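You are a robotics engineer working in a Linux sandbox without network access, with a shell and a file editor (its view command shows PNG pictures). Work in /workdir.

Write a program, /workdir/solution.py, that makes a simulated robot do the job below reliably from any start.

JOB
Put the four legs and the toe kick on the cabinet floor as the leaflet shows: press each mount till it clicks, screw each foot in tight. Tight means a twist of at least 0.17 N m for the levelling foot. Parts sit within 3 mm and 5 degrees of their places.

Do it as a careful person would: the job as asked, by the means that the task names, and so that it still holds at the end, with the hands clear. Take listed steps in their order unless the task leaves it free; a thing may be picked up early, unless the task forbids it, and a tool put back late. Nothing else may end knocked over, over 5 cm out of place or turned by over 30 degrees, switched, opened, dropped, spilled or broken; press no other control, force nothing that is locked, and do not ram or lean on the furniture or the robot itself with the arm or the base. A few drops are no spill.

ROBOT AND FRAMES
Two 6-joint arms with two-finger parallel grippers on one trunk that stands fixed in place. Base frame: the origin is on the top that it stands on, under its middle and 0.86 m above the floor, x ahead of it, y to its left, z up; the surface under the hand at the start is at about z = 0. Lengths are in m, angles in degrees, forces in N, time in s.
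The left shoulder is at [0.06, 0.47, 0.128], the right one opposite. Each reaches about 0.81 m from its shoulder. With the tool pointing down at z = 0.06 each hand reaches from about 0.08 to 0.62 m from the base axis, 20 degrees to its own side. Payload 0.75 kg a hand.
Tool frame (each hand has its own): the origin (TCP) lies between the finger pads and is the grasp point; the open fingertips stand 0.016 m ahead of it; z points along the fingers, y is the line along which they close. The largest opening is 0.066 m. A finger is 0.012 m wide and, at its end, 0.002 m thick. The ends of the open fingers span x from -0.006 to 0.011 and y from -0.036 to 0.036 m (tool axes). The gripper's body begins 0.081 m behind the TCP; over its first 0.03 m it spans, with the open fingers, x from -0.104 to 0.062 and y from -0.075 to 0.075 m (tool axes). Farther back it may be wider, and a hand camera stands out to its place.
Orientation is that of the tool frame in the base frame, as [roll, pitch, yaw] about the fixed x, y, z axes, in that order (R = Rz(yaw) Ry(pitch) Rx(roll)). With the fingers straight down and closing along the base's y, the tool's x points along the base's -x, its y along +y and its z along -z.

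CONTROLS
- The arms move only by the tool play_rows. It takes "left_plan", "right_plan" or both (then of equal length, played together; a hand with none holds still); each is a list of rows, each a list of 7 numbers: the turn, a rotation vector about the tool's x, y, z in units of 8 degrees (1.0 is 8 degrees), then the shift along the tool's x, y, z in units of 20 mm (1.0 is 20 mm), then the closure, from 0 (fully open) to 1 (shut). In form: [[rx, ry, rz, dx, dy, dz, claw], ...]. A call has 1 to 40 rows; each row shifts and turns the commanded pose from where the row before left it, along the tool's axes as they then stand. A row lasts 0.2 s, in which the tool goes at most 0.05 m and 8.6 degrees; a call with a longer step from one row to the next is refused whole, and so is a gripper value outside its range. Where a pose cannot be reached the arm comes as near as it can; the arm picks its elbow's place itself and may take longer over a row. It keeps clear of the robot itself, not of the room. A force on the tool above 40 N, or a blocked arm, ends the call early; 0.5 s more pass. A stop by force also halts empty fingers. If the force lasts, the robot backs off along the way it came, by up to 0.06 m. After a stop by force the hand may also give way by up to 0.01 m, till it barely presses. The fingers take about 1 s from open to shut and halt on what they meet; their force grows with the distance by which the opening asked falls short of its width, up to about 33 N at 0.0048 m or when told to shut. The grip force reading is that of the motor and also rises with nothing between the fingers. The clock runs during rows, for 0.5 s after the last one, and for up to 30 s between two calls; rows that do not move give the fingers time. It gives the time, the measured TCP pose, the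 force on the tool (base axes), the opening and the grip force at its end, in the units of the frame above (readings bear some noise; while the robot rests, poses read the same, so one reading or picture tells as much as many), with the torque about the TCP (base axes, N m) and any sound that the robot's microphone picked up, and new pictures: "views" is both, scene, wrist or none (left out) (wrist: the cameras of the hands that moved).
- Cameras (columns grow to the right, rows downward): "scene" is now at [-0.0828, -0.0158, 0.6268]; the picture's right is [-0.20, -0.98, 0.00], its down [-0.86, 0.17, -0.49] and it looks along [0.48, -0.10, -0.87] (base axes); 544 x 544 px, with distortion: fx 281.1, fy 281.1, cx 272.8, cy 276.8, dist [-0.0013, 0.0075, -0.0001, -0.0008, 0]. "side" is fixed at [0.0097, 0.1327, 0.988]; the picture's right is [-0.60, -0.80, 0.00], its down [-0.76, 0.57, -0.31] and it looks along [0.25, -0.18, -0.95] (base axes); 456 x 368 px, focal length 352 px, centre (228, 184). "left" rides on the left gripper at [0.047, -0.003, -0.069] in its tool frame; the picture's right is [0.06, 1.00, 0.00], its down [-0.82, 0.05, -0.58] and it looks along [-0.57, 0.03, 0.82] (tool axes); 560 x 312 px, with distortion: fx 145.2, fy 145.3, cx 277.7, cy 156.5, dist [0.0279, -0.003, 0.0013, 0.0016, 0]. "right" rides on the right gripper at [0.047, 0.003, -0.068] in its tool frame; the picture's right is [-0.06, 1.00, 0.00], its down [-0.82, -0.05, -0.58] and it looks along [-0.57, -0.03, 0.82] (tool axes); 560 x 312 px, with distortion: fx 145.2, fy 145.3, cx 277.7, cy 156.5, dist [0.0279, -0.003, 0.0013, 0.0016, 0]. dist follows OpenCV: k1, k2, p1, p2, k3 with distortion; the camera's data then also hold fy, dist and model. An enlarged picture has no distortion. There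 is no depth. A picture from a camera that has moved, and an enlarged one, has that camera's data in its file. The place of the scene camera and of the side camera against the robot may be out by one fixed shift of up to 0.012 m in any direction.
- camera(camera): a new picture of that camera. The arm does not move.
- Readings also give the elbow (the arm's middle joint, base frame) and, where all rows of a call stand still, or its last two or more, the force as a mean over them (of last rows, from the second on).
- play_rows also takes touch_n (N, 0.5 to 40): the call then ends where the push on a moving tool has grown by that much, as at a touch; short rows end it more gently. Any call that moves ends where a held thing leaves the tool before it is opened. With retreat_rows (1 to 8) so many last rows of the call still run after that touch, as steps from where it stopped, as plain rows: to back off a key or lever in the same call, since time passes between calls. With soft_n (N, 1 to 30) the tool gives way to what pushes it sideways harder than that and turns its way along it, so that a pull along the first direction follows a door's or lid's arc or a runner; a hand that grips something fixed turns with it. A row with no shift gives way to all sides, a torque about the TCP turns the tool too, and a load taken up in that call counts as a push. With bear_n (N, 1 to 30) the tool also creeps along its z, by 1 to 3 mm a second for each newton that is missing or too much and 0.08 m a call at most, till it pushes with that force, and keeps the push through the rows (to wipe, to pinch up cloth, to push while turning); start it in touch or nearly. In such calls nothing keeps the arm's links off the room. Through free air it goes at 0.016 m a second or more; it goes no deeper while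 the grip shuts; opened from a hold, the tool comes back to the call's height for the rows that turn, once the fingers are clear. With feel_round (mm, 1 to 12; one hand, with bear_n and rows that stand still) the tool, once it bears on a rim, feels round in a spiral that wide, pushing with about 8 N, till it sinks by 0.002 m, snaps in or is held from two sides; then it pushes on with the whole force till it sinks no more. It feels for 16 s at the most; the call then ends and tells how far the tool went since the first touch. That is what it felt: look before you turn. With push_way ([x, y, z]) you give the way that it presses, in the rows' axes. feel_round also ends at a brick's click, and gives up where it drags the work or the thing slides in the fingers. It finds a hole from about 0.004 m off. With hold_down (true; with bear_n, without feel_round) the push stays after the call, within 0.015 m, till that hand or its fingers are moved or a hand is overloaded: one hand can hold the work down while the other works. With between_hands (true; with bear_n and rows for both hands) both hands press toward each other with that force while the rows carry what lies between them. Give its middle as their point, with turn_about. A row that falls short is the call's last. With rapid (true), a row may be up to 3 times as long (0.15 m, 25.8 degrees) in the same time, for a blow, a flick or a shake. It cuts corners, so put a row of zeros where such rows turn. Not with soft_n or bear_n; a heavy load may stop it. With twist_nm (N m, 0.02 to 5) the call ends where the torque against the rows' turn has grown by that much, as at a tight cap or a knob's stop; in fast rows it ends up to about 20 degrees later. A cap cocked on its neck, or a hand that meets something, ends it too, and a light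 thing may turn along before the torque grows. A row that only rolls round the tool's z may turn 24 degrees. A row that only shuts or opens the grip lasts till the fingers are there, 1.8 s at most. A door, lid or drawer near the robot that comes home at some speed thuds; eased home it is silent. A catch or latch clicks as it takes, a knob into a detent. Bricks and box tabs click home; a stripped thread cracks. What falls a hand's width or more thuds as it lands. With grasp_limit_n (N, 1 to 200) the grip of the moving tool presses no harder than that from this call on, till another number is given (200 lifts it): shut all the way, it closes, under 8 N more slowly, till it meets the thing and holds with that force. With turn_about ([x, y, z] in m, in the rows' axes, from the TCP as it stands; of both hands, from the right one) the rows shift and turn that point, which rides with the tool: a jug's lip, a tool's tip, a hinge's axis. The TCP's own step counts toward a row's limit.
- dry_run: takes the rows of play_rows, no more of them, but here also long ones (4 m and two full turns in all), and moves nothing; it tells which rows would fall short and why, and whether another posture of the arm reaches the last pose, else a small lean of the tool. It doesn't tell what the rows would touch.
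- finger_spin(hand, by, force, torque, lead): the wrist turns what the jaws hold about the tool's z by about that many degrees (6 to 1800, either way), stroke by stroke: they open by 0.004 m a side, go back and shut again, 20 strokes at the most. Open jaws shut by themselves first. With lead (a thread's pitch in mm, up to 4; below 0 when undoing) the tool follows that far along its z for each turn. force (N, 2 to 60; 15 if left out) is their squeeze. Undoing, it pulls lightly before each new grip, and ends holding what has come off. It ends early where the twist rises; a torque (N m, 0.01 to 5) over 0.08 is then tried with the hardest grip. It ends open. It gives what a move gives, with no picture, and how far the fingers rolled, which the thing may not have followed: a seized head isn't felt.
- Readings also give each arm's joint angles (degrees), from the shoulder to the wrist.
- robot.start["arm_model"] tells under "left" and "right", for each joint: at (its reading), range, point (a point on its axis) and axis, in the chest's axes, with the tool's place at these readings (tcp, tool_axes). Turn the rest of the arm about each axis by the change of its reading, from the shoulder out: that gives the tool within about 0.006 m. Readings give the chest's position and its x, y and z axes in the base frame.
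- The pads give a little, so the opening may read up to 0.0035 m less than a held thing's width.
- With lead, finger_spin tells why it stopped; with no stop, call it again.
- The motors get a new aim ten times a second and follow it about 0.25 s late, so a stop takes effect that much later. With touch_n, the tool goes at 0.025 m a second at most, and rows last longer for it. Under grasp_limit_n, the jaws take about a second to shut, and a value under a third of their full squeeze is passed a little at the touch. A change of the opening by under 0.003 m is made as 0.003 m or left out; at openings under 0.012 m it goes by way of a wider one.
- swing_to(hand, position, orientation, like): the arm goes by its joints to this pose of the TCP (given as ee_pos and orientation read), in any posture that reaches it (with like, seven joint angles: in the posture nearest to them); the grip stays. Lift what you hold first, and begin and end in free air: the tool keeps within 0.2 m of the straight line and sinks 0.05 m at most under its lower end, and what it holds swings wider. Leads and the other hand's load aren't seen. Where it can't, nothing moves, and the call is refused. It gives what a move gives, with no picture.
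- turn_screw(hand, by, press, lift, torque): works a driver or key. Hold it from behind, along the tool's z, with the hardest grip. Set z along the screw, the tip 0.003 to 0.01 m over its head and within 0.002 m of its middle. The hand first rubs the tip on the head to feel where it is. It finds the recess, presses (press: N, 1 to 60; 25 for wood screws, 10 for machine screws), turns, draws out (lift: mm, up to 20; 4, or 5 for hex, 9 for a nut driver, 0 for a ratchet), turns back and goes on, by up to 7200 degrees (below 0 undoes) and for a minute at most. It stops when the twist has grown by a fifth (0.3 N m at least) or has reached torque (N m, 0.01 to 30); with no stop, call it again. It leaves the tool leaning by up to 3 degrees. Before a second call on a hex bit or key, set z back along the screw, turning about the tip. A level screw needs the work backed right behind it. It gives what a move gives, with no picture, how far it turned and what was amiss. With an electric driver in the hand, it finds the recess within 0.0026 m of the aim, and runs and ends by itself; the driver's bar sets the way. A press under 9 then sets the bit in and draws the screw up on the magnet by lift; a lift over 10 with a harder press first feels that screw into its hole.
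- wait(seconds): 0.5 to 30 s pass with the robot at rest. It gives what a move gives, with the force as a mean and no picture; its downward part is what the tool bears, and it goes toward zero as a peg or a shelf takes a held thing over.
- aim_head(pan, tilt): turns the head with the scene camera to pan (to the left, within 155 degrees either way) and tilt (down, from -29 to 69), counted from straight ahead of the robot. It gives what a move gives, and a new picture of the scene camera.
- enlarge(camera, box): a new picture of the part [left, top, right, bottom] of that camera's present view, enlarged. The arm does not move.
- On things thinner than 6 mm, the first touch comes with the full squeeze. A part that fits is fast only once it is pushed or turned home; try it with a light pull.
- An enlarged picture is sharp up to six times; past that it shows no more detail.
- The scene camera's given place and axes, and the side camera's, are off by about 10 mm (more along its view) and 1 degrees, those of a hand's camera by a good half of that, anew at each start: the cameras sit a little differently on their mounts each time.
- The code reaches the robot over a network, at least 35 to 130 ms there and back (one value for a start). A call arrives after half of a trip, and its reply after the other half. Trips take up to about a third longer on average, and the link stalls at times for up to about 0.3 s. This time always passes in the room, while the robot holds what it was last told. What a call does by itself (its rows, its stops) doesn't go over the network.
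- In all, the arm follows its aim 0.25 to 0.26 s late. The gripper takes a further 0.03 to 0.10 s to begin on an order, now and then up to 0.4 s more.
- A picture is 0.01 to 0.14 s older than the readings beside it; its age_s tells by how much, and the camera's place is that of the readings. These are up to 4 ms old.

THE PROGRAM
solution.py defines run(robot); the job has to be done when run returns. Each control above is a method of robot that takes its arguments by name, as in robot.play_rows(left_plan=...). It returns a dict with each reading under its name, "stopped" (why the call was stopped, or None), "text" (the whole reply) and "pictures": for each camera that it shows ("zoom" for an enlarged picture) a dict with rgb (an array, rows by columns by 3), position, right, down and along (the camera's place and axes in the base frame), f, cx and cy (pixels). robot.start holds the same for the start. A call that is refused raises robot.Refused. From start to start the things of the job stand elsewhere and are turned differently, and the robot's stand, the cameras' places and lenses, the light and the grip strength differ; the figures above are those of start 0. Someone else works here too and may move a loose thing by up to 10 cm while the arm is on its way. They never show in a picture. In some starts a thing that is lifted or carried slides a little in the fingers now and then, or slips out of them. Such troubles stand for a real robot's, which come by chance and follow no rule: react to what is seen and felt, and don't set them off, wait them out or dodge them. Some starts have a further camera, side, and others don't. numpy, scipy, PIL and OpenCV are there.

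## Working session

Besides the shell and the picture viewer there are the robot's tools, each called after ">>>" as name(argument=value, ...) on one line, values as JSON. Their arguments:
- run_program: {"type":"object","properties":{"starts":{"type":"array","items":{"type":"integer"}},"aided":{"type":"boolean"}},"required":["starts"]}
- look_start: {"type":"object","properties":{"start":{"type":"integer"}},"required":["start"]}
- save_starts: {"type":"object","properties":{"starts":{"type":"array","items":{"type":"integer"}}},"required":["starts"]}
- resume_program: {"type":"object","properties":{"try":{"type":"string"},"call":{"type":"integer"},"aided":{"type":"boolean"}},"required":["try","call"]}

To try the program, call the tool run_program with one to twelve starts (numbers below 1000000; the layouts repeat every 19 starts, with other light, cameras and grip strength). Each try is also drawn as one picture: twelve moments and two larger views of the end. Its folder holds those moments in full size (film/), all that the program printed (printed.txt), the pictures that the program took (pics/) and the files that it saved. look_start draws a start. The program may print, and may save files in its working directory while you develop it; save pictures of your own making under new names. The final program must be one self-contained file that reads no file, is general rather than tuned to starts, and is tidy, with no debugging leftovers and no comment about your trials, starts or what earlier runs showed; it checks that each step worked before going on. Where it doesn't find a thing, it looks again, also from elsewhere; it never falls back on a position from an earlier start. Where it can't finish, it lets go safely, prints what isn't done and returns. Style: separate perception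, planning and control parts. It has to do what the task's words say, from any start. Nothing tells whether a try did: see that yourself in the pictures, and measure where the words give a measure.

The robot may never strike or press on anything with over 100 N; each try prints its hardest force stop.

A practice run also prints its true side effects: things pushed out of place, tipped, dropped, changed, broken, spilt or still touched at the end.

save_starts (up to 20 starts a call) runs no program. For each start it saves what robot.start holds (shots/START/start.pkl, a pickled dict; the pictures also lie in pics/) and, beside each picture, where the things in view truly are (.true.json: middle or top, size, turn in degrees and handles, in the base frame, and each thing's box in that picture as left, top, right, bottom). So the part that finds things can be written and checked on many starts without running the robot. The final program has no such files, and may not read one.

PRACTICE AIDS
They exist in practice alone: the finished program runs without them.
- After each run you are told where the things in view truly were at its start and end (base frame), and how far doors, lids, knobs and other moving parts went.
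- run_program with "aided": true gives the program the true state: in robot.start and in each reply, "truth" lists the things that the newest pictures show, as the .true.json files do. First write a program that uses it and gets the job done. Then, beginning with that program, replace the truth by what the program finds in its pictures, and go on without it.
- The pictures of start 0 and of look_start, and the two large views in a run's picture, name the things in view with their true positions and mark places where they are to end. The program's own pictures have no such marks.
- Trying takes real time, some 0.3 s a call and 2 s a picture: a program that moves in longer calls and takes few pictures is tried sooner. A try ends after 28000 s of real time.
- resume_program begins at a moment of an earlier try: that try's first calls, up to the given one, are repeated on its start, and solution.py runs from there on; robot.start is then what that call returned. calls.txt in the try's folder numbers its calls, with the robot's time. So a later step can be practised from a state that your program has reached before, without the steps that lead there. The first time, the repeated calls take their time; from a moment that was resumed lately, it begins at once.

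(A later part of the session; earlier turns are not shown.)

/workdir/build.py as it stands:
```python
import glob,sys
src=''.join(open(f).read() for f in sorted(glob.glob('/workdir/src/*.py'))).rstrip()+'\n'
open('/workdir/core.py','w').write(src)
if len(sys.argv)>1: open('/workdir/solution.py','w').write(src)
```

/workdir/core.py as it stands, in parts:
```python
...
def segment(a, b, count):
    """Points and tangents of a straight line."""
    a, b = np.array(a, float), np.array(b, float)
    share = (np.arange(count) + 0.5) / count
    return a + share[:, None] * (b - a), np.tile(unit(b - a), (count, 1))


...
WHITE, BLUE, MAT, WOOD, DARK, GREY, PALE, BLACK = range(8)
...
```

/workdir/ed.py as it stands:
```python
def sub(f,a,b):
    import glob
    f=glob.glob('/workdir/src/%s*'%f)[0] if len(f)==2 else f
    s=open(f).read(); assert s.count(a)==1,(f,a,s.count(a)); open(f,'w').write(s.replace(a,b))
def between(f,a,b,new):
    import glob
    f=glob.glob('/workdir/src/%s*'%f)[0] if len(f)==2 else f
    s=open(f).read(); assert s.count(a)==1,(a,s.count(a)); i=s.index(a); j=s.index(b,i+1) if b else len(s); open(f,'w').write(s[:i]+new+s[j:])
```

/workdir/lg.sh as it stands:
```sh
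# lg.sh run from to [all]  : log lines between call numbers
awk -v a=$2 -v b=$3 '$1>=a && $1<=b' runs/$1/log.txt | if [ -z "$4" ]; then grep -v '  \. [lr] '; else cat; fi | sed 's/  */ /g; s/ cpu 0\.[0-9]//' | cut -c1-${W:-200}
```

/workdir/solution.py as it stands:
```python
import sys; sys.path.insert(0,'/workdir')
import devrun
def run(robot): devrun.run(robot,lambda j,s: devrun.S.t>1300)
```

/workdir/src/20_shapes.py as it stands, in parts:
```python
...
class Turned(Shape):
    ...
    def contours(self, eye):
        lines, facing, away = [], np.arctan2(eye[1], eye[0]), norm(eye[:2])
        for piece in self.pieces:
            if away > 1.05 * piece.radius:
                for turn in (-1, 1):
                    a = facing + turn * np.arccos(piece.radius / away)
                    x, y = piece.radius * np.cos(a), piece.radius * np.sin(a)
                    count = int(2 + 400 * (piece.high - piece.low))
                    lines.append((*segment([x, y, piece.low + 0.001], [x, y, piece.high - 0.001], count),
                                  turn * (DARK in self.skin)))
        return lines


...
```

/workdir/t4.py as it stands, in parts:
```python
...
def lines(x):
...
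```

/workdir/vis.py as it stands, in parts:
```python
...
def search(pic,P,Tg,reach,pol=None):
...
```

```bash
cd /workdir; cat src/50*; cat dev.py; cat t13.py v4.py locs.py footlog.py all8.sh; ls runs
```

```text
# ----------------------------------------------------------------------------
# Perception: finding things in a view of the whole table
# ----------------------------------------------------------------------------

# Middle and spread of log brightness, log red/green and log blue/green, measured against white.
PALETTE = {WHITE: ((-0.08, 0.0, 0.0), (0.17, 0.04, 0.045)),
           BLUE: ((-0.9, -0.47, 0.58), (0.4, 0.15, 0.15)),
           MAT: ((-1.15, -0.11, -0.04), (0.22, 0.05, 0.04)),
           WOOD: ((-0.6, 0.15, -0.32), (0.4, 0.07, 0.1)),
           DARK: ((-2.05, -0.05, 0.05), (0.33, 0.12, 0.12)),
           GREY: ((-0.9, -0.08, 0.075), (0.33, 0.05, 0.04)),
           PALE: ((-0.52, -0.03, 0.02), (0.2, 0.045, 0.05)),
           BLACK: ((-3.0, 0.0, 0.0), (0.5, 0.2, 0.2))}
WORK_AREA = np.array([[0.04, -0.5], [0.68, 0.5]])
DIRECTIONS = 8


def attitudes(shape, step):
    """Ways in which a shape may be turned, about step degrees apart; the first is upright."""
    if shape is KICK:
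        return [rot_z(a) for a in rad(np.arange(0, 360, step / 4))]
    return [rot_z(a) @ rot_y(tilt) for tilt in rad(np.arange(0, 91 if shape is TUBE else 181, step))
            for a in np.linspace(0, 2 * np.pi, max(1, round(360 / step * np.sin(tilt))), endpoint=False)]


class Overview:
    """A picture of the table, halved in size and sorted into colours and edge directions."""

    def __init__(self, picture):
        self.picture = picture
        small = picture.smooth[::2, ::2]
        self.size = np.array(small.shape[1::-1])
        near = picture.project(lattice(np.arange(0.1, 0.5, 0.005), np.arange(-0.3, 0.3, 0.005), [PANEL_Z]))
        samples = picture.colours(near[picture.holds(near)][None])[0]
        white = np.median(samples[samples.min(1) >= np.percentile(samples.min(1), 85)], 0)
        logs = np.log((small + 4) / (white + 4))
        traits = np.dstack([logs.mean(2), logs[..., 0] - logs[..., 1], logs[..., 2] - logs[..., 1]])
        odds = np.array([np.exp(-0.5 * (((traits - np.float32(middle)) / np.float32(spread)) ** 2).sum(2))
                         for middle, spread in PALETTE.values()])
        self.colours = odds / (odds.sum(0) + 0.003)
        self.colours[GREY] += self.colours[PALE]
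        self.colours[PALE] = self.colours[GREY] + self.colours[WHITE]
        self.colours[DARK] += self.colours[BLACK]
        slopes = [cv2.Sobel(np.sqrt(small / white), cv2.CV_32F, *order) / 8 for order in ((1, 0), (0, 1))]
        strongest = (slopes[0] ** 2 + slopes[1] ** 2).argmax(2)[..., None]
        across, down = (np.take_along_axis(slope, strongest, 2)[..., 0] for slope in slopes)
        strength, angle = np.minimum(np.hypot(across, down) / 0.035, 1), np.arctan2(down, across)
        edges = [cv2.blur(cv2.dilate(strength * np.cos(angle - k * np.pi / DIRECTIONS) ** 8, np.ones((3, 3))), (3, 3))
                 for k in range(DIRECTIONS)]
        self.maps = np.array([cv2.dilate(layer, np.ones((2, 2))) for layer in self.colours] + edges, np.float32)

    def pixels(self, points):
        return self.picture.project(points) / 2

    def look_up(self, layers, pixels):
        at = np.clip(np.rint(pixels).astype(int), 0, self.size - 1)
        return self.maps[layers, at[..., 1], at[..., 0]]

    def flat_thing(self, shape, z, yaws):
        """The level pose at which the shape's plan best matches the colours."""
        cell = 0.005
        xs, ys = (np.arange(low - 0.1, high + 0.1, cell) for low, high in WORK_AREA.T)
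        pixels = self.pixels(lattice(xs, ys, [z])).reshape(len(xs), len(ys), 2)
        span = np.arange(-70, 71) * cell
        offsets = lattice(span, span, [0]).reshape(len(span), len(span), 3)
        best = (-np.inf, None)
        for yaw in yaws:
            local = offsets @ rot_z(yaw)
            score = sum(cv2.filter2D(self.look_up(colour, pixels), -1, weight, borderType=cv2.BORDER_CONSTANT)
                        for colour, weight in shape.plan(local[..., 0], local[..., 1]).items())
            i, j = np.unravel_index(score.argmax(), score.shape)
            if score[i, j] > best[0]:
                best = score[i, j], frame(rot_z(yaw), [xs[i], ys[j], z])
        return best[1]

    def places(self, shape, allowed):
        """The pixels at which the shape's colours and edges show, the best first."""
        pixels = lattice(np.arange(0, self.size[0], 2), np.arange(0, self.size[1], 2), [0])[:, :2].astype(int)
        places = self.picture.on_level(2 * pixels, MAT_Z + 0.9 * shape.half)
        likely = cv2.blur(sum(self.colours[colour] for colour in shape.skin), (17, 17))[pixels[:, 1], pixels[:, 0]]
        keep = allowed(places) & (likely > (0.15 if shape is KICK else 0.35))
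        pixels, places, scores = pixels[keep], places[keep], np.zeros(keep.sum())
        cells, turns = (places[:, :2] // 0.15) @ [1, 100], attitudes(shape, 22.5)
        for cell in np.unique(cells):
            here = cells == cell
            scores[here] = np.max([self.match(shape, frame(turn, places[here].mean(0)), pixels[here])
                                   for turn in turns], 0)
        found = []
        while len(found) < 40 and scores.max(initial=0) > 0.1:
            found.append(pixels[scores.argmax()])
            scores[norm(places - places[scores.argmax()], axis=1) < 0.022] = 0
        return found

    def guesses(self, shape, pixel):
        """A few different poses at which the shape matches round the pixel."""
        pixels = pixel + lattice(np.arange(-7, 8), np.arange(-7, 8), [0])[:, :2].astype(int)
        places = self.picture.on_level(2 * pixels, MAT_Z + 0.9 * shape.half)
        turns = np.array(attitudes(shape, 15))
        scores = np.array([self.match(shape, frame(turn, places.mean(0)), pixels) for turn in turns])
        merit, axes = scores.max(1), turns[:, :, 0 if shape is KICK else 2]
        picks = {0}
        for _ in range(4):
            k = merit.argmax()
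            picks.add(k)
            merit *= 1 - 0.04 * (axes @ axes[k] > 0.85)
            merit[k] = 0
        return [frame(turns[k], places[scores[k].argmax()]) for k in picks if scores[k].max() > 0.7 * scores.max()]

    def match(self, shape, pose, pixels):
        """How well the shape, looking as it does at this pose, matches at each of the pixels."""
        pose, edges, (spots, colours) = shape.sketch(pose, self.picture.eye)
        middle, stride = self.pixels(pose[:3, 3]), np.array([1, self.size[0]])

        def mean(layers, points, where):
            offsets = layers * self.size.prod() + np.rint(self.pixels(apply(pose, points)) - middle).astype(int) @ stride
            return self.maps.take((where @ stride)[:, None] + offsets, mode='clip').mean(1)

        score = np.min([mean(colour, spots[colours == colour], pixels)
                        for colour in shape.skin if (colours == colour).sum() > 3], 0)
        fair = score > 0.35
        if fair.any():
            points, tangents = (values[::2] for values in edges[:2])
            along = self.pixels(apply(pose, points + 1e-4 * tangents)) - self.pixels(apply(pose, points))
            directions = np.rint(np.arctan2(along[:, 0], -along[:, 1]) * DIRECTIONS / np.pi).astype(int) % DIRECTIONS
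            score[fair] *= mean(len(PALETTE) + directions, points, pixels[fair]) * (len(points) / 80) ** 0.15
        return score * fair

    def colour_share(self, body, occluders):
        """The share of the body's skin that shows the right colour, and the share that is in sight."""
        spots, colours = body.shape.spots(apply(inverse(body.pose), self.picture.eye))
        spots = apply(body.pose, spots)
        seen = ~hidden(spots, self.picture.eye, occluders)
        right = self.look_up(colours, self.pixels(spots))
        shares = [right[seen & (colours == colour)] for colour in body.shape.skin]
        return min([share.mean() for share in shares if len(share) > 3], default=0), seen.mean()

    def stands_out(self, body):
        """Near 1 if the body's main colour ends at its outline, less if it goes on all round."""
        pixels = self.pixels(body.points)
        ways = circle(1, 0, 24)[0][:, :2]
        halo = pixels[(pixels @ ways.T).argmax(0)] + 4 * ways
        return min(1, 1.4 - self.look_up(next(iter(body.shape.skin)), halo).mean())


def resting(shape, pose, eye, grounds):
    """The pose, moved along the line of sight to the nearest place where the shape rests on a ground."""
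    ray, points = pose[:3, 3] - eye, apply(pose, shape.points)

    def depth(ground, ways):
        return ground.shape.pieces[0].distance(apply(inverse(ground.pose), points + ways[..., None] * ray))

    landings = []
    for ground in grounds:
        ways = (ground.place[2] - points[:, 2]) / ray[2]
        landings += sorted(ways[depth(ground, ways) < 0.0005])[:1]
    return shifted(pose, ray * min(landings, key=lambda way: abs(way) + sum(
        depth(ground, np.array(way)).min() < -0.005 for ground in grounds)))


def plausibility(body):
    """Most things stand upright, and a tube that neither stands nor lies needs something to lean on."""
    tilt = tilt_of(body.pose)
    if body.shape is TUBE:
        return 1.0 if abs(tilt - 90) > 83 else 0.85 if abs(tilt - 90) < 8 else 0.7
    return 1.0 if tilt < (4 if body.shape is KICK else 13) else 0.85


def overlap(body, other):
    """Whether two bodies take up the same room."""
    return (norm(body.place - other.place) < 0.024 or (other.distance(body.points) < -0.001).mean() > 0.12
            or (body.distance(other.points) < -0.001).mean() > 0.12)


class Search:
    """Finds the loose things on and round the board in an overview.

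    The clearest are taken first; what they explain or hide is left out of the further search."""

    def __init__(self, overview, table):
        self.overview, self.picture, self.table = overview, overview.picture, table
        self.known, self.found, self.rated = table.assembly[1:], [], []

    def allowed(self, places):
        beyond = abs(apply(inverse(self.table.board.pose), places)[:, :2]) - BOARD.HALF
        return (beyond.max(1) < 0.13) & (np.hypot(places[:, 0] - 0.04, abs(places[:, 1]) - 0.47) > 0.125)

    def missing(self, shape):
        counted = *self.known, *self.found, *self.table.held.values()
        return max(0, FITTINGS[shape].count - sum(body.shape is shape for body in counted))

    def judged(self, shape, pose, reaches=(0.003, 0.003, 0.002, 0.0015)):
        others, spread = self.known + self.found, np.r_[0.02, 0.02, 0.006, 0.3, 0.3, 0.3]
        pose, share, count = fit_pose(shape, pose, [self.picture], reaches, spread, others)
        body = Body(shape, resting(shape, pose, self.picture.eye, self.table.grounds))
        colour, in_sight = self.overview.colour_share(body, others)
        body.quality = (share * colour * (count / 120) ** 0.2 * min(2 * in_sight, 1)
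                        * self.overview.stands_out(body) * plausibility(body))
        return body

    def accept(self, bar):
        while True:
            self.rated = [body for body in self.rated if self.missing(body.shape) and body.quality > 0.2
                          and not any(overlap(body, other) for other in self.known + self.found)]
            best = max(self.rated, key=lambda body: body.quality, default=None)
            if best is None or best.quality < bar:
                return
            self.found.append(best)
            self.rated = [self.judged(body.shape, body.pose, (0.003, 0.0015))
                          if best.hides(body.points, self.picture.eye).any() else body
                          for body in self.rated if not overlap(body, best)]

    def out_of_sight(self, body):
        points = body.points
        seen = ~hidden(points, self.picture.eye, self.known + self.found)
        return (seen & self.picture.holds(self.picture.project(points))).mean() < 0.6

    def run(self, expected):
        """Returns the things found. Expected ones that are out of sight are taken to be still there."""
        self.rated = [self.judged(body.shape, body.pose) for body in expected]
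        self.accept(0.38)
        self.found += [body for body in expected if self.missing(body.shape) and self.out_of_sight(body)
                       and not any(overlap(body, other) for other in self.found)]
        queues = {shape: self.overview.places(shape, self.allowed) for shape in FITTINGS if self.missing(shape)}
        for batch, bar in ((1, 0.58), (5, 0.48), (14, 0.3)):
            taken = [self.overview.pixels(body.place) for body in self.known + self.found]
            for shape, queue in queues.items():
                queue = [pixel for pixel in queue if all(norm(pixel - other) > 8 for other in taken)]
                count = self.missing(shape) and self.missing(shape) + batch
                self.rated += [self.judged(shape, resting(shape, pose, self.picture.eye, self.table.grounds))
                               for pixel in queue[:count] for pose in self.overview.guesses(shape, pixel)]
                queues[shape] = queue[count:]
            self.accept(bar)
        return self.found


from core import *
import pickle,os
from PIL import Image
np.set_printoptions(suppress=True,precision=2,linewidth=200)
def down(p,yaw=0,pitch=0,roll=0): return frame(rot_z(rad(yaw))@rot_y(np.pi)@rot_y(rad(pitch))@rot([rad(roll),0,0]),p)
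def calposes(m,side,c):
    sh=m.shoulder[:2]; az=np.arctan2(*(c[:2]-sh)[::-1]); out=[]
    for spin,pitch,roll,z in [(0,0,0,.21),(80,0,0,.17),(70,22,-18,.17),(0,32,0,.16),(-70,22,18,.17),(-85,0,0,.17),(-20,-18,0,.19)]:
        R=rot_z(az)@rot_y(-rad(pitch))@rot([rad(roll),0,0])@rot_y(np.pi)@rot_z(rad(spin*SIDES[side]))
        look=R@[-.2,0,1]; p=np.r_[c[:2],.032]-look/-look[2]*(z+.069-.032)-R@[.047,0,-.069]
        p[0]=np.clip(p[0],.15,.40); p[2]=z
        for k in range(40):
            q=m.read_joints(frame(R,p))
            if q is not None and q[2]>rad(35): break
            p[:2]+=(sh-p[:2])/norm(sh-p[:2])*.01
        out.append(q)
    return out
def park(a): return a.model.read_joints(down([0.24,-0.42*SIDES[a.side],0.28],16*SIDES[a.side]))
def overlay(pic,bodies,occ=(),scale=2,gamma=.7):
    im=cv2.resize((255*(pic.rgb/255.)**gamma).astype(np.uint8),None,fx=scale,fy=scale,interpolation=cv2.INTER_CUBIC)
    for k,b in enumerate(bodies):
        P=apply(b.pose,b.shape.edges(apply(inverse(b.pose),pic.eye))[0]); ok=pic.local(P)[:,2]>.01
        for o in occ: ok&=~o.hides(P,pic.eye)
        for u,v in pic.project(P[ok]):
            if abs(u)<5000 and abs(v)<5000: cv2.circle(im,(int(round((u+.5)*scale-.5)),int(round((v+.5)*scale-.5))),1,((255,0,0),(0,255,0),(0,255,255),(255,255,0))[k%4],-1)
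    return im
def tile(ims,cols,out='/workdir/view/a.png'):
    h=max(i.shape[0] for i in ims); w=max(i.shape[1] for i in ims); W=np.zeros((h*((len(ims)+cols-1)//cols),w*cols,3),np.uint8)
    for k,i in enumerate(ims): W[k//cols*h:k//cols*h+i.shape[0],k%cols*w:k%cols*w+i.shape[1]]=i
    Image.fromarray(W).save(out)
def show(a,tag=''):
    r=a.reply;h=a.side; T=a.pose
    print(tag,'t',r['time'],'p',T[:3,3]*1000,'z',deg(T[:2,2]),'F',r[h+'_ft_force'],r[h+'_wrist_torque'],'gap',r[h+'_finger_gap'],r[h+'_grasp_force'],r['stopped'],{k:v for k,v in r.items() if not k.startswith(('left_','right_','chest','head')) and k not in('text','time','stopped','pictures','truth','arm_model') and 'joints allow' not in k} or '')
def dev_calibrate(a,Tp):
    S=[]; corr=np.eye(4)
    for q in calposes(a.model,a.side,Tp[:3,3]):
        a.sweep(q); pics=[a.picture(b) for b in ([0,0,560,312],[130,0,430,167])]; nom=pics[0].pose; best=None
        for k in range(5):
            c=corr@frame(rot(np.random.randn(3)*.04*(k>0)))
            for p in pics: p.pose=nom@c
            T,sh,n=fit_pose(PANEL,Tp,pics,(.02,.012,.006,.003,.001,.0005),np.r_[[.05]*3,[.1]*3])
            if best is None or n>best[0]: best=(n,sh,Tp@inverse(T)@pics[0].pose)
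            if sh>.6: break
        if best[0]>150: S.append((a.joints,best[2])); corr=inverse(nom)@best[2]
    print(a.side,'cal',a.model.calibrate(S)*1000,deg(a.model.offsets),a.model.shift*1000,a.model.camera[:3,3]*1000)
def truth(r,name): return [t for t in r['truth'] if name in t['name']]
def save_state(arms,name,**k): pickle.dump(dict(arms={h:{x:getattr(a,x) for x in('model','claw','heading','aim')} for h,a in arms.items()},**k),open('/workdir/st_%s.pkl'%name,'wb'))
def load_state(robot,name):
    D=pickle.load(open('/workdir/st_%s.pkl'%name,'rb')); arms={}
    for h,d in D['arms'].items():
        a=Arm.__new__(Arm); a.robot=robot; a.side=h; a.__dict__.update(d); a.take(robot.start); arms[h]=a
    return arms,D
class Rec:
    def __init__(s): s.L=[]
    def __call__(s,a,tag,boxes=([0,0,560,312],[190,90,370,190])):
        pics=[a.picture(b) for b in boxes]
        for p in pics: p.smooth=None
        s.L.append(dict(tag=tag,side=a.side,pose=a.pose,gap=a.gap,pics=pics,truth=a.reply.get('truth'))); pickle.dump(s.L,open('rec.pkl','wb'))
def loadrec(d):
    L=pickle.load(open('/workdir/runs/%s/rec.pkl'%d,'rb'))
    for e in L:
        for p in e['pics']: p.smooth=cv2.GaussianBlur(p.rgb.astype(np.float32),(0,0),.9)
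    return L
def goto(a,T):
    a.sweep(a.model.joints(T)); m=a.settle(T); return m
import glob
def survey(k): return pickle.load(open([f for f in glob.glob('/workdir/runs/00[678]_start%d/log.pkl'%k)][0],'rb'))
def dev_pick(a,G,rec=None,up=.09):
    goto(a,shifted(G,[0,0,up])); a.line(shifted(G,[0,0,.03])); a.settle(shifted(G,[0,0,.03]))
    if rec: rec(a,'hover')
    a.line(G,.006); a.settle(G,.001); a.grip(1)
    if rec: rec(a,'grip')
    a.line(shifted(G,[0,0,up]))
def dev_over(a,G,rec=None,up=.06):
    goto(a,shifted(G,[0,0,up])); a.line(shifted(G,[0,0,.004])); a.settle(shifted(G,[0,0,.004]))
    if rec: rec(a,'over')
def holdpose(c,az,p,z=.098,back=.004):
    R=rot_z(rad(az))@rot_y(rad(90+p)); return frame(R,np.r_[c[:2],z]-R[:,2]*back)
def snap(robot,p,name,w=110,cam='scene'):
    d=robot.camera(camera=cam)['pictures'][cam]; u,v=Picture(d).project(np.array(p)); n=d['rgb'].shape
    u=int(np.clip(u-w/2,0,n[1]-w-1)); v=int(np.clip(v-w/2,0,n[0]-w-1))
    z=robot.enlarge(camera=cam,box=[u,v,u+w,v+w])['pictures']['zoom']; Image.fromarray((255*(z['rgb']/255.)**.6).astype(np.uint8)).save(name+'.png')
import json
def alltruth(k):
    T=list(survey(k)['truth'])
    for f in glob.glob('/workdir/shots/%d/pics/*.true.json'%k):
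        J=json.load(open(f)); J=J if isinstance(J,list) else [v for v in J.values() if isinstance(v,list) and v and isinstance(v[0],dict)][0]
        for t in J:
            if not any(t['name']==u['name'] and norm(np.array(t['centre'])-u['centre'])<.01 for u in T): T.append(t)
    return T
def mosaics():
    M=pickle.load(open('/workdir/mos.pkl','rb'))
    for k in M:
        p=M[k]; yield k,Picture(dict(rgb=p.rgb,f=p.focal,cx=p.centre[0]+.5,cy=p.centre[1]+.5),p.pose)
# refit saved locate calls, compare with truth.  usage: t13.py run[:maxcall] ...
from devrun import *
import core,sys
rows=[]
for arg in sys.argv[1:]:
    run,_,mx=arg.partition(':'); R=[]
    for f in sorted(glob.glob('runs/%s/ov/*.pkl'%run)):
        n=int(f.split('/')[-1][:4])
        if 'survey' in f or n<55 or n>int(mx or 9999): continue
        D=load(f); sh=D['shape']
        if sh is KICK: continue
        t0=time.process_time(); pose,share=core.locate(sh,D['guesses'],D['pictures'],D['spread'],D['occluders'],D['tries'],*D['more']); dt=time.process_time()-t0
        c=apply(pose,[0,0,-.009] if sh is PANEL else [0,0,0]); L=[t for t in D['truth'] if sh.name in t['name']]
        if not L: continue
        t=min(L,key=lambda t:norm(c-t['centre'])); ft=lambda a:min(a,180-a) if sh is TUBE else a
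        R.append((n,sh.name,share,D['share'],c,np.array(t['centre']),ft(tilt_of(pose))-ft(t['tilt']),dt))
    A=np.array([np.r_[r[5][:2],1] for r in R]); E=np.array([r[4][:2]-r[5][:2] for r in R]); w=np.ones(len(R))
    for _ in range(10):
        X=np.linalg.lstsq(A*w[:,None],E*w[:,None],rcond=None)[0]; res=E-A@X; w=1/(1+(norm(res,axis=1)/.002)**2)
    for r,e in zip(R,res):
        e=np.r_[e,r[4][2]-r[5][2]]*1000; bad=norm(e[:2])>3 or abs(e[2])>2.6 or abs(r[6])>3.5; rows.append((r[1],bad,r[2],norm(e[:2]),abs(e[2]),r[7]))
        if bad or r[2]<.5: print(run[4:],r[0],r[1],'sh %.2f (was %.2f)'%r[2:4],e,'dtilt %.1f'%r[6],'BAD'*int(bad))
for name in('panel','mount','tube','foot'):
    G=np.array([r[2:] for r in rows if r[0]==name and not r[1]])
    if len(G): print(name,len(G),'share pct',np.percentile(G[:,0],[0,10,50,90])*100,'xy',np.percentile(G[:,1],[50,90]),'z',np.percentile(G[:,2],[50,90]),'cpu %.2f'%G[:,3].mean())
# v4.py run/NNNN_name ... : refit and show crop
from devrun import *
from dev import tile
import core
ims=[]
for a in sys.argv[1:]:
    r,n=a.split('/'); D=load(glob.glob('runs/%s/ov/%04d_*.pkl'%(r,int(n)))[0]); sh=D['shape']; p=D['pictures'][0]
    pose,share=core.locate(sh,D['guesses'],D['pictures'],D['spread'],D['occluders'],D['tries'],*D['more'])
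    im=overlay(p,[Body(sh,pose),Body(sh,D['guesses'][0])][:int(os.environ.get('N',1))],D['occluders'],2,.55)
    if sh not in(PANEL,KICK): u=int(np.clip(2*p.project(pose[:3,3])[0]-240,0,640)); im=im[:,u:u+480].copy()
    cv2.putText(im,'%s %.2f'%(a,share),(5,15),0,.5,(255,255,0)); ims.append(im)
tile(ims,3 if ims[0].shape[1]<500 else 1)
import sys,re,numpy as np
# summary of LOC errors relative to panel err
for run in sys.argv[1:]:
    off=None;ctx=''
    for l in open('runs/%s/log.txt'%run):
        w=l.split()
        if len(w)<3: continue
        if w[2] in('pick','insert','check_seat','screw_in','press_home','set_down'): ctx=w[2]
        m=re.search(r'err \[(.*)\]',l)
        if not m: continue
        e=np.array(m.group(1).split(),float)
        if 'SEARCH' in l: off=e*[1,1,0]
        if 'LOC' in l and off is not None and int(w[0])>60:
            sh=float(re.search(r'share (\S+)',l).group(1)); t=re.findall(r'tilt (\S+)',l); dt=float(t[0])-float(t[1])
            if sh<.72 or np.linalg.norm((e-off)[:2])>4.5 or abs(e[2])>2 or abs(dt)>2.5: print(run[4:],w[0],ctx,w[3],'sh',sh,'err',(e-off).round(1),'tilt',t)
import devrun,glob,sys,numpy as np
from devrun import *
for f in sorted(glob.glob('runs/%s/ov/*_foot.pkl'%sys.argv[1])):
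    D=load(f); T=D['truth']
    for t in T:
        if 'foot' in t['name'] and .11<t['centre'][2]<.126 and norm(np.array(t['centre'][:2])-D['pose'][:2,3])<.06:
            n=lambda k:[u['yaw'] for u in T if k in u['name'] and norm(np.array(u['centre'][:2])-t['centre'][:2])<.02]
            print(f[-13:-9],t['centre'],'foot',t['yaw'],'tube',n('tube'),'mount',n('mount'),'rel',[(t['yaw']-y)%360 for y in n('tube')],'seen z %.1f'%(D['pose'][2,3]*1000))
export OMP_NUM_THREADS=1; python build.py && (python t8.py 0 1 2 3 4 5 6 7 8 > a1.txt & python t8.py 9 10 11 12 13 14 15 16 17 18 > a2.txt; wait; cat a1.txt a2.txt)
002_start1
003_start0
004_start0
005_start0
005_start11
005_start4
006_start10
006_start13
006_start9
007_start0
007_start1
007_start2
007_start3
007_start4
007_start5
007_start6
007_start7
007_start8
008_start11
008_start12
008_start14
008_start15
008_start16
008_start17
008_start18
009_start11
010_start11
011_start11
012_start11
013_start11
014_start11
015_start11
016_start11
017_start11
018_start11
019_start11
020_start11
021_start11
022_start11
023_start11
024_start11
025_start11
026_start11
027_start0
027_start11
028_start0
028_start11
```

```bash
cd /workdir; W=170 sh lg.sh 028_start0 375 450 all | sed 's/ tz [-0-9.]*//; s/q6 [-0-9]* //' | head -130
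```

```text
 375 442.5 . l 2 [333. 5.2 136.5] 0.8° F [ 8.6 -15.6 2.8] gap 29.0 
 376 443.5 . l 2 [332.9 4.5 132.2] 0.5° F [ 9.2 -16.3 2.2] gap 29.0 
 377 444.4 . l 2 [333.6 5.1 132.1] 0.5° F [ 4.8 -8.7 -0.9] gap 29.0 
 378 445.4 . l 2 [333.5 5.6 132.3] 0.5° F [ 4.4 -9.6 -0.9] gap 29.0 
 379 446.3 . l 2 [333.3 4.6 134.9] 0.3° F [-2.2 3.2 -4.4] gap 29.0 
 380 447.3 . l 2 [333.6 4.6 131.1] 0.3° F [ 6.8 -11.1 3.5] gap 29.0 
 381 448.2 . l 2 [332.6 5.9 131.2] 0.5° F [ 4.6 -9.5 0.1] gap 29.0 
 382 449.2 . l 2 [333.8 4.8 135.6] 0.4° F [-2.3 1.7 -4.5] gap 29.0 
 382 449.2 press [333.4 5.1 108.7]/0°/120 28 
 383 450.1 . l 2 [333.5 5.9 132.3] 0.4° F [ 7.1 -12.2 3.7] gap 29.0 
 384 451.1 . l 2 [333.5 6.2 129.6] 0.4° F [ 7.5 -12.7 2.1] gap 29.0 
 385 452.1 . l 2 [333.9 5.8 128.6] 0.4° F [ 7.5 -12.2 2.4] gap 29.0 
 386 453.0 . l 2 [333.9 5.6 127.8] 0.5° F [ 0.2 -1.1 0.1] gap 29.0 
 387 454.0 . l 2 [333.9 5.8 127.8] 0.6° F [-0.8 0.7 3.5] gap 29.0 
 388 454.9 . l 2 [333.8 6. 127.7] 0.7° F [ 5.8 -9.8 12.5] gap 29.0 
 389 455.9 . l 2 [333.7 6.1 127.6] 0.6° F [ 1. -2. 10.9] gap 29.0 
 390 456.8 . l 2 [333.2 6.5 123.7] 0.4° F [ 2.5 -3.7 13.5] gap 29.0 
 391 457.8 . l 2 [333.3 6.5 122.9] 0.5° F [ 6.3 -10.2 17.8] gap 29.0 
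 392 458.7 . l 2 [333. 7.1 121.1] 0.3° F [ 1.7 -4.4 16.7] gap 29.0 
 393 459.7 . l 2 [333.1 6.9 119.8] 0.2° F [ 4.1 -6.6 19.9] gap 29.0 
 394 460.6 . l 2 [333.1 6.9 118.6] 0.2° F [ 3.8 -7.3 20.6] gap 29.0 
 395 461.6 . l 2 [333.1 7.1 113.7] 0.3° F [ 6.2 -11.2 20.8] gap 29.0 
 396 462.5 . l 2 [333.1 7.1 113.5] 0.3° F [ 5.5 -8.8 25.9] gap 29.0 
 396 462.5 relax 
 397 463.5 . l 2 [333. 7.1 113.6] 0.4° F [ 1.7 -3.9 -0.3] gap 29.0 
 398 463.5 LOC tube share 0.65 at [331.8 8.5 82.6] tilt 1.8 d [-1.3 0.6 -0.7] 1.6° TRUE [335. 13. 83.] tilt 3 yaw 107.0 err [-3.2 -4.5 -0.4]
 398 463.5 let_go left 0.0516 
 398 463.5 relax 
 399 464.7 . l 2 [333. 7.1 113.6] 0.4° F [ 2.1 -2.2 -1.2] gap 29.0 
 399 464.7 grip 0.0516 
 400 465.9 . l 1 [331.8 7.3 113.9] 0.1° F [-1. 2.4 -1.5] gap 51.9 
 400 465.9 withdraw left [-0.0, 0.0, 0.055] 
 401 467.8 . l 7 [332.4 6.4 169. ] 0.4° F [-8.4 15. -4.5] gap 51.9 
 401 467.8 check_seat left tube1 
 402 467.8 LOC panel share 1.00 at [289.2 -93.3 32.4] tilt 0.0 d [0.3 0.2 0.4] 0.0° TRUE [291. -89. 23.] tilt 0 yaw -90.0 err [-1.8 -4.3 0.4]
 403 467.8 LOC tube share 0.82 at [332.1 9.3 83.8] tilt 1.0 d [-0. 0.5 1.1] 2.6° TRUE [335. 13. 83.] tilt 3 yaw 107.0 err [-2.9 -3.7 0.8]
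 403 467.8 == STEP tube home 6 placed 7
 403 467.8 press_home tube1 
 403 467.8 plan from_above Move(0.4 left [331.2 9.6 143.1]/0°/120 22 None)
 403 467.8 plan hover [331.2 9.6 203.1]/0°/120
 404 469.8 . l 5 [330. 8.7 203.5] 0.2° F [-2. 2.1 0.2] gap 40.0 
 404 469.8 check_seat left tube1 
 405 469.8 LOC panel share 1.00 at [289.1 -93.3 32.6] tilt 0.0 d [-0.1 -0. 0.6] 0.0° TRUE [291. -89. 23.] tilt 0 yaw -90.0 err [-1.9 -4.3 0.6]
 406 469.8 LOC tube share 0.74 at [331.9 9.3 84.1] tilt 0.8 d [-0.1 0. 0.1] 0.2° TRUE [335. 13. 83.] tilt 3 yaw 107.0 err [-3.1 -3.7 1.1]
 406 469.8 grip 0 
 407 471.4 . l 1 [330.4 8.4 203. ] 0.2° F [-4.1 5.4 -2.5] gap 0.0 
 407 471.4 close_in left [332.3 7.3 143.4]/0°/120 0.02 
 408 473.0 . l 5 [332.5 8.5 159.6] 0.8° F [ 9.8 -16.5 4.2] gap 0.0 
 408 473.0 approach [332.3 7.3 143.4]/0°/120 [-0.0, 0.0, 0.02] 3 0.001 
 409 474.0 . l 2 [331.3 7.1 156.8] 0.3° F [ 9.9 -16.2 4.1] gap 0.0 
 410 474.9 . l 2 [332.1 7.1 150.5] 0.2° F [ 8. -15.7 3.3] gap 0.0 
 411 475.9 . l 2 [333.5 7.8 144.8] 0.4° F [ 8.6 -14.1 2.7] gap 0.0 
 412 476.8 . l 2 [332.7 9.4 142.6] 0.5° F [-2.3 4.3 -1.8] gap 0.0 
 413 477.8 . l 2 [333.7 7.2 144.6] 0.5° F [-4.5 8.6 -3.6] gap 0.0 
 414 478.7 . l 2 [333.3 7.7 144.6] 0.4° F [-2.7 5.2 -1.6] gap 0.0 
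 415 479.7 . l 2 [332.6 7. 143.1] 0.5° F [ 4.5 -6.2 2.7] gap 0.0 
 415 479.7 press [332.3 7.3 113. ]/0°/120 34 
 416 480.6 . l 2 [330.9 6.9 141.6] 0.1° F [ 3.6 -5.8 2.9] gap 0.0 
 417 481.6 . l 2 [330.8 6.7 141.3] 0.0° F [ 3.2 -5.2 3.9] gap 0.0 
 418 482.6 . l 2 [330. 7.9 135.9] 0.6° F [-3.5 4.9 -0.1] gap 0.0 
 419 483.5 . l 2 [330.7 7. 132.6] 0.3° F [ 0.7 -1.2 2.4] gap 0.0 
 420 484.5 . l 2 [331.1 7.4 129.2] 0.4° F [ 1.6 -2.6 3.6] gap 0.0 
 421 485.4 . l 2 [331.4 6.8 127.8] 0.2° F [ 6. -7.6 10.4] gap 0.0 
 422 486.4 . l 2 [331.5 6.6 127.5] 0.2° F [ 5.9 -7.1 11. ] gap 0.0 
 423 487.3 . l 2 [331.6 6.6 126.3] 0.2° F [-4. 7.4 6.4] gap 0.0 
 424 488.3 . l 2 [331.6 6.6 126.3] 0.2° F [ 1.3 -0.6 10.2] gap 0.0 
 425 489.2 . l 2 [331.6 6.5 126.1] 0.3° F [ 0.5 -1. 14.2] gap 0.0 
 426 490.2 . l 2 [331.6 6.6 126.1] 0.4° F [-1.7 4.5 15. ] gap 0.0 
 427 491.1 . l 2 [331.6 6.6 126. ] 0.4° F [ 0. 0. 19.8] gap 0.0 
 428 492.1 . l 2 [331.7 6.7 125.8] 0.5° F [ 7.5 -11.4 29.3] gap 0.0 
 429 493.1 . l 2 [331.7 6.9 125.4] 0.6° F [ 5.4 -7. 28.1] gap 0.0 
 430 494.2 . l 2 [331.9 6.7 125.2] 0.7° F [ 3.1 -5.4 2.7] gap 0.0 stopped in row 2 (left hand): the force on the tool passed its limit at 40 N (the readings
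 430 494.2 relax 
 431 495.1 . l 2 [331.9 6.7 125.2] 0.7° F [ 3.6 -5.3 2.9] gap 0.0 
 431 495.1 withdraw left [0.0, 0.0, 0.06] 
 432 497.1 . l 7 [331.6 6.9 184.2] 0.6° F [-8.7 14.3 -5.3] gap 0.0 
 432 497.1 grip 0.04 
 433 499.1 . l 1 [331.7 6.8 182. ] 0.6° F [ 3.8 -8.1 2.8] gap 40.0 
 433 499.1 check_seat left tube1 
 434 499.1 LOC panel share 1.00 at [288.9 -93.2 32.2] tilt 0.0 d [-0.2 0.1 0.2] 0.0° TRUE [291. -89. 23.] tilt 0 yaw -90.0 err [-2.1 -4.2 0.2]
 435 499.1 LOC tube share 0.81 at [331.7 9. 82.7] tilt 1.5 d [-0. -0.3 4.3] 1.1° TRUE [335. 12. 82.] tilt 2 yaw 107.0 err [-3.3 -3. 0.7]
 435 499.1 !! TROUBLE the tube does not go down
 435 499.1 back_off 
 435 499.1 relax 
 436 500.3 . l 2 [332.2 6.4 180.3] 0.6° F [ 7.3 -11.9 4.5] gap 40.0 
 436 500.3 withdraw left [-0.0, 0.0, 0.05] 
 437 501.7 . l 4 [331.6 6.9 206.6] 0.3° F [-7.9 13.8 -5.9] gap 40.0 
 437 501.7 take_stock tube 
 438 506.6 . l 22 [230. 416.1 274.6] 1.9° F [ 3.2 -2.2 4.2] gap 40.0 
 447 507.7 SEARCH panel [288.4 -93.2 32. ]/179°/-89 TRUE [291. -89. 23.] tilt 0 yaw -90.0 err [-2.6 -4.2 0. ]
 447 507.7 toe kick@[445. -94. 54.]/1° q 1.06 TRUE [462. -90. 54.] tilt 0 yaw -90.0 err [-2.7 -3.7 0.2]
 447 507.7 foot@[418. 103. 31.]/1° q 0.81 TRUE [419. 107. 32.] tilt 0 yaw -90.0 err [-1.4 -4.2 -1.3]
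 447 507.7 foot@[406. 183. 31.]/1° q 0.80 TRUE [409. 187. 30.] tilt 0 yaw 35.0 err [-3.3 -4.3 0.6]
 447 507.7 foot@[ 474. -353. 31.]/0° q 0.64 TRUE [ 473. -348. 32.] tilt 0 yaw -90.0 err [ 0.5 -4.9 -1.4]
 447 507.7 foot@[ 419. -292. 31.]/0° q 0.63 TRUE [ 419. -287. 32.] tilt 0 yaw -90.0 err [ 0.3 -5. -1.4]
 447 507.7 tube@[ 274. -274. 30.]/89° q 0.47 TRUE [ 276. -271. 29.] tilt 90 yaw -114.0 err [-2.3 -2.6 0.6]
 447 507.7 == STEP tube home 6 placed 7
 447 507.7 press_home tube1 
 447 507.7 plan from_above Move(0.7 left [329.9 8.1 141.8]/0°/120 22 None)
 447 507.7 plan hover [329.9 8.1 201.8]/0°/120
 448 515.4 . l 22 [331.9 9.1 192.1] 1.6° F [-1.9 3.7 -1. ] gap 40.0 
 448 515.4 check_seat left tube1 
 449 515.4 LOC panel share 1.00 at [288.9 -93.2 32.6] tilt 0.0 d [ 0.4 -0. 0.6] 0.0° TRUE [291. -89. 23.] tilt 0 yaw -90.0 err [-2.1 -4.2 0.6]
 450 515.4 LOC tube share 0.75 at [331.8 9. 82.9] tilt 1.5 d [ 0.2 0. -0.2] 0.1° TRUE [335. 12. 82.] tilt 2 yaw 107.0 err [-3.2 -3. 0.9]
 450 515.4 grip 0 
```

```bash
cd /workdir; cat > presslog.py <<'E'
import sys,re
for run in sys.argv[1:]:
    on=False;ctx=''
    for l in open('runs/%s/log.txt'%run):
        w=l.split()
        if len(w)<3: continue
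        if w[2] in('insert','press_home','set_down'): ctx=w[2]+' '+(w[-1] if w[2]!='set_down' else '')
        if w[2]=='press':
            g=[float(x) for x in re.search(r'\[(.*?)\]',l).group(1).split()]; on=True; out=[]; hd='%s %s %s %s'%(run[4:],w[0],ctx,l.split(']')[1].split()[0])
        elif on and w[2]=='.':
            p,F=[[float(x) for x in m.split()] for m in re.findall(r'\[(.*?)\]',l)[:2]]
            out.append('%.1f(%.0f%s)'%(p[2]-g[2],F[2],'!' if 'snap' in l else 'S' if 'stopped' in l else '')); last=p
        elif on:
            on=False; print(hd,' '.join(out),'dxy %.1f %.1f'%(last[0]-g[0],last[1]-g[1]) if out else '')
E
python presslog.py 028_start0 028_start11; grep -h "LOC tube" runs/028_start0/log.txt | sed 's/  */ /g' | awk '$1>440 && $1<580' | cut -c1-170
```

```text
start0 80 insert mount2) /0°/-164 9.1(4) 4.3(3) 1.3(10) 0.9(16) 0.8(17) 0.3(23!) dxy 0.4 0.0
start0 115 insert mount0) /9°/-149 9.0(3) 6.0(4) 2.7(4) 0.7(9) 0.6(10) 0.4(13) 0.3(16) 0.2(19) -0.4(22!) dxy 0.2 -0.3
start0 156 insert mount3) /9°/0 12.5(3) 11.4(10) 11.3(12) 11.1(15) 10.9(20) 10.5(22) -2.8(16!) dxy 0.6 0.7
start0 192 insert mount1) /18°/104 10.8(4) 6.9(4) 2.3(3) 1.1(10) 0.9(12) 0.8(16) 0.0(18!) dxy -0.6 0.0
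start0 262 insert tube2) /0°/-59 18.2(4) 15.8(9) 14.6(11) 12.1(10) 10.1(12) 8.0(12) 6.3(12) 4.2(12) 2.8(11) 0.6(13) -1.4(14) -1.5(20) -1.6(24) -1.6(25) -1.6(30) -1.7(31) -1.9(32) -2.8(34) dxy 0.2 -0.3
start0 332 insert tube3) /0°/105 21.7(3) 19.1(3) 17.5(7) 17.2(8) 15.1(7) 14.7(8) 10.7(11) 7.6(12) 5.4(12) 2.8(12) 0.1(12) -0.9(14) -0.9(18) -1.0(19) -1.0(27) -1.1(32) -1.1(34) dxy 0.2 0.3
start0 382 insert tube1) /0°/120 23.6(4) 20.9(2) 19.9(2) 19.1(0) 19.1(4) 19.0(12) 18.9(11) 15.0(14) 14.2(18) 12.4(17) 11.1(20) 9.9(21) 5.0(21) 4.8(26) dxy -0.3 2.0
start0 415 press_home tube1 /0°/120 28.6(3) 28.3(4) 22.9(-0) 19.6(2) 16.2(4) 14.8(10) 14.5(11) 13.3(6) 13.3(10) 13.1(14) 13.1(15) 13.0(20) 12.8(29) 12.4(28) 12.2(3S) dxy -0.4 -0.6
start0 461 press_home tube1 /0°/120 25.6(3) 19.5(4) 13.0(3) 12.2(7) 12.2(9) 12.2(11) 12.1(8) 12.1(16) 12.1(20) 12.0(21) 11.8(22) 11.3(34) dxy 0.2 1.1
start0 499 press_home tube1 /0°/120 18.6(3) 12.5(9) 12.3(11) 12.1(10) 10.6(14) 10.6(17) 9.7(20) 8.4(20) 8.4(22) 8.4(24) 8.4(24) 8.3(33) 8.5(5S) dxy 2.3 1.5
start0 540 insert tube0) /49°/-29 21.7(5) 21.2(6) 19.0(11) 18.0(12) 14.8(17) 12.9(20) 11.6(20) 9.8(20) 7.8(20) 6.7(20) 1.3(22) 1.2(27) 1.1(37) -4.1(36) -5.4(0S) dxy 1.3 -1.9
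start0 597 insert kick0) /8°/-88 39.7(1) 38.2(2) 37.5(-4) 37.4(3) 37.0(6) dxy -0.2 -1.4
start0 618 insert kick0) /8°/-88 44.8(5) 43.1(6) 41.2(7) 40.2(11) 40.0(14) 39.7(17) 38.8(20) dxy 2.5 -1.1
start0 642 insert kick0) /8°/-86 38.2(2) 38.2(3) 38.1(3) 38.0(4) 37.3(9) dxy 0.8 -0.6
start0 674 insert kick0) /8°/-85 43.9(1) 43.2(2) 42.0(2) 41.0(4) 40.0(5) 36.4(11) 36.4(14) dxy 1.2 -3.1
start0 706 insert kick0) /7°/-89  
start0 731 insert kick0) /5°/-91  
start0 741 insert kick0) /6°/-91 58.2(9) 58.1(11) 56.8(15) 56.3(18) 52.5(18) dxy -5.8 6.5
start0 756 insert kick0) /5°/-93  
start0 776 insert kick0) /4°/-92  
start0 786 insert kick0) /5°/-94  
start0 796 insert kick0) /5°/-92  
start0 816 insert kick0) /5°/-93  
start0 826 insert kick0) /11°/-96  
start11 82 insert mount2) /0°/-89 9.4(2) 7.4(4) 5.0(2) 3.4(3) 1.5(3) 1.3(5) 0.9(11) 0.7(13) 0.6(17) 0.4(20) -0.2(25!) dxy 0.0 0.4
start11 122 insert mount3) /0°/-179 9.3(2) 5.3(4) 2.0(3) 0.6(6) 0.4(9) 0.1(14) 0.0(19) -0.1(20) -0.9(26!) dxy 0.2 0.1
start11 155 insert mount1) /0°/-104 9.3(2) 7.0(4) 4.1(4) 1.6(5) 1.3(9) 1.0(14) 0.9(18) 0.7(22) 0.2(26!) dxy 0.4 0.0
start11 194 insert mount0) /20°/-134 9.3(2) 6.7(3) 5.0(4) 2.9(3) 1.3(4) 1.1(7) 0.8(9) 0.7(16) 0.5(15) -0.3(20!) dxy 0.5 0.0
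start11 238 insert tube3) /1°/121 20.1(3) 18.3(9) 17.8(10) 16.4(14) 15.7(13) 14.8(14) 13.8(16) 13.1(21) 9.0(19) 6.0(23) 3.2(22) 1.2(22) -0.7(26) -1.1(28) -1.7(34) -1.8(39) dxy -0.2 0.1
start11 280 insert tube1) /1°/136 18.9(7) 16.8(11) 16.0(12) 14.6(14) 14.0(16) 12.0(18) 9.7(17) 7.5(17) 5.8(17) 3.0(16) 0.2(16) -0.2(21) -0.2(26) -0.2(26) -0.2(29) -0.3(35) -1.6(37) -1.8(36) dxy -0.1 0.4
start11 333 insert tube2) /0°/-119 20.3(4) 18.8(6) 18.8(10) 16.3(6) 16.2(9) 14.0(11) 13.0(13) 8.7(13) 4.7(13) 0.0(13) -0.6(19) -0.6(21) -0.7(24) -0.9(30) -1.5(30) dxy -0.2 -0.1
start11 372 insert tube0) /1°/-119 20.9(2) 18.8(7) 17.8(10) 17.5(6) 15.9(12) 15.5(15) 13.6(17) 12.8(17) 8.9(18) 5.5(18) 0.2(19) -0.6(23) -0.7(27) -0.9(29) -3.3(29) -3.3(32) dxy 0.2 0.2
start11 451 insert kick0) /9°/90 44.7(6) 44.7(6) 42.1(4) 41.1(5) 30.7(-1) 21.7(3) 12.8(2) 5.3(4) -0.2(9) -0.4(13) dxy -0.8 5.0
start11 504 insert foot1) /0°/166 19.6(4) 19.5(7) 19.3(12) dxy 1.4 0.5
start11 523 insert foot1) /0°/166 18.3(2) 17.6(4) 12.6(3) 8.5(8) 8.4(13) dxy 0.0 -0.1
 450 515.4 LOC tube share 0.75 at [331.8 9. 82.9] tilt 1.5 d [ 0.2 0. -0.2] 0.1° cpu 0.1 TRUE [335. 12. 82.] tilt 2 yaw 107.0 err [-3.2 -3. 0.9]
 478 543.2 LOC tube share 0.80 at [331.6 9. 82.3] tilt 1.3 d [-0.1 0. 3.6] 0.2° cpu 0.1 TRUE [335. 12. 81.] tilt 2 yaw 107.0 err [-3.4 -3. 1.3]
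 493 560.4 LOC tube share 0.80 at [331.8 9.1 82.3] tilt 1.4 d [ 0.1 0. -0.2] 0.1° cpu 0.1 TRUE [335. 12. 81.] tilt 2 yaw 107.0 err [-3.2 -2.9 1.3]
 517 584.6 LOC tube share 0.77 at [330.5 11.4 79.3] tilt 1.0 d [ 0.6 -0. 0.8] 2.2° cpu 0.1 TRUE [334. 15. 79.] tilt 2 yaw 107.0 err [-3.5 -3.6 0.3]
 520 594.0 LOC tube share 0.80 at [ 275. -275.4 30.6] tilt 88.8 d [ 1.5 -1.9 0.9] 3.6° cpu 0.1 TRUE [ 276. -271. 29.] tilt 90 yaw -114.0 err [-1. -4.4 1.6]
 527 602.8 LOC tube share 0.88 at [ 276. -275.9 90. ] tilt 88.1 d [ 1.9 -0.3 0.4] 0.5° cpu 0.0 TRUE [ 276. -271. 88.] tilt 90 yaw -113.0 err [ 0. -4.9 2. ]
 529 610.7 LOC tube share 0.84 at [ 314.9 -224.3 116.9] tilt 0.4 d [-0. 0.1 0. ] 0.1° cpu 0.0 TRUE [ 316. -219. 115.] tilt 179 yaw 142.0 err [-1.1 -5.3 1.9]
 557 635.6 LOC tube share 0.63 at [ 339.5 -189.9 73.6] tilt 4.2 d [1.9 4.8 0.8] 3.1° cpu 0.2 TRUE [ 335. -187. 78.] tilt 180 yaw 143.0 err [ 4.5 -2.9 -4.4]
 562 639.9 LOC tube share 0.49 at [ 339.3 -189.5 72.9] tilt 3.8 d [ 0.4 0.9 -0.8] 0.9° cpu 0.2 TRUE [ 335. -187. 78.] tilt 180 yaw 143.0 err [ 4.3 -2.5 -5.1]
```

```bash
cd /workdir; export OMP_NUM_THREADS=1; python - <<'E'
from ed import *
sub('20','''                    lines.append((*segment([x, y, piece.low + 0.001], [x, y, piece.high - 0.001], count),
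                                  turn * (DARK in self.skin)))''','''                    lines.append(segment([x, y, piece.low + 0.001], [x, y, piece.high - 0.001], count))''')
E
python build.py; time python t13.py 028_start0:572 028_start11:562
```

```text
start0 165 mount sh 0.71 (was 0.71) [-1.7 -0.3 -1.3] dtilt 4.1 BAD
start0 289 tube sh 0.37 (was 0.62) [-18.3  15.8  36.3] dtilt -60.6 BAD
start0 557 tube sh 0.52 (was 0.63) [ 5.7 -5.4 -0.3] dtilt 9.1 BAD
start0 562 tube sh 0.51 (was 0.49) [ 0.8 -0.9 -8.3] dtilt 2.2 BAD
start11 263 tube sh 0.61 (was 0.73) [ 0.9 -2.2 -5.1] dtilt 1.2 BAD
start11 424 tube sh 0.00 (was 0.00) [-0.2 -0.3  1. ] dtilt 1.0 
start11 425 tube sh 0.00 (was 0.00) [-0.6 -0.3  0.1] dtilt 0.8 
start11 442 tube sh 0.00 (was 0.00) [ 0.5 -1.2  0.5] dtilt 0.7 
start11 495 tube sh 0.62 (was 0.67) [ 5.9  2.3 -3.7] dtilt 0.6 BAD
panel 45 share pct [ 79.9  85.1  98.5 100. ] xy [0.5 1.3] z [0.4 1. ] cpu 0.04
mount 47 share pct [73.6 85.5 92.2 96.2] xy [0.5 1.2] z [0.5 1.1] cpu 0.03
tube 49 share pct [ 0.  58.7 78.5 84.9] xy [0.8 1.6] z [0.6 1.7] cpu 0.10
foot 10 share pct [71.5 73.4 76.1 79.5] xy [0.6 0.9] z [0.3 1. ] cpu 0.08
real	0m13.107s
user	0m12.609s
sys	0m0.164s
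```

```bash
cd /workdir; export OMP_NUM_THREADS=1; N=2 python v4.py 028_start0/289 028_start0/557 028_start0/562 028_start11/263 028_start11/495 028_start0/398
```

```text
(no output)
```

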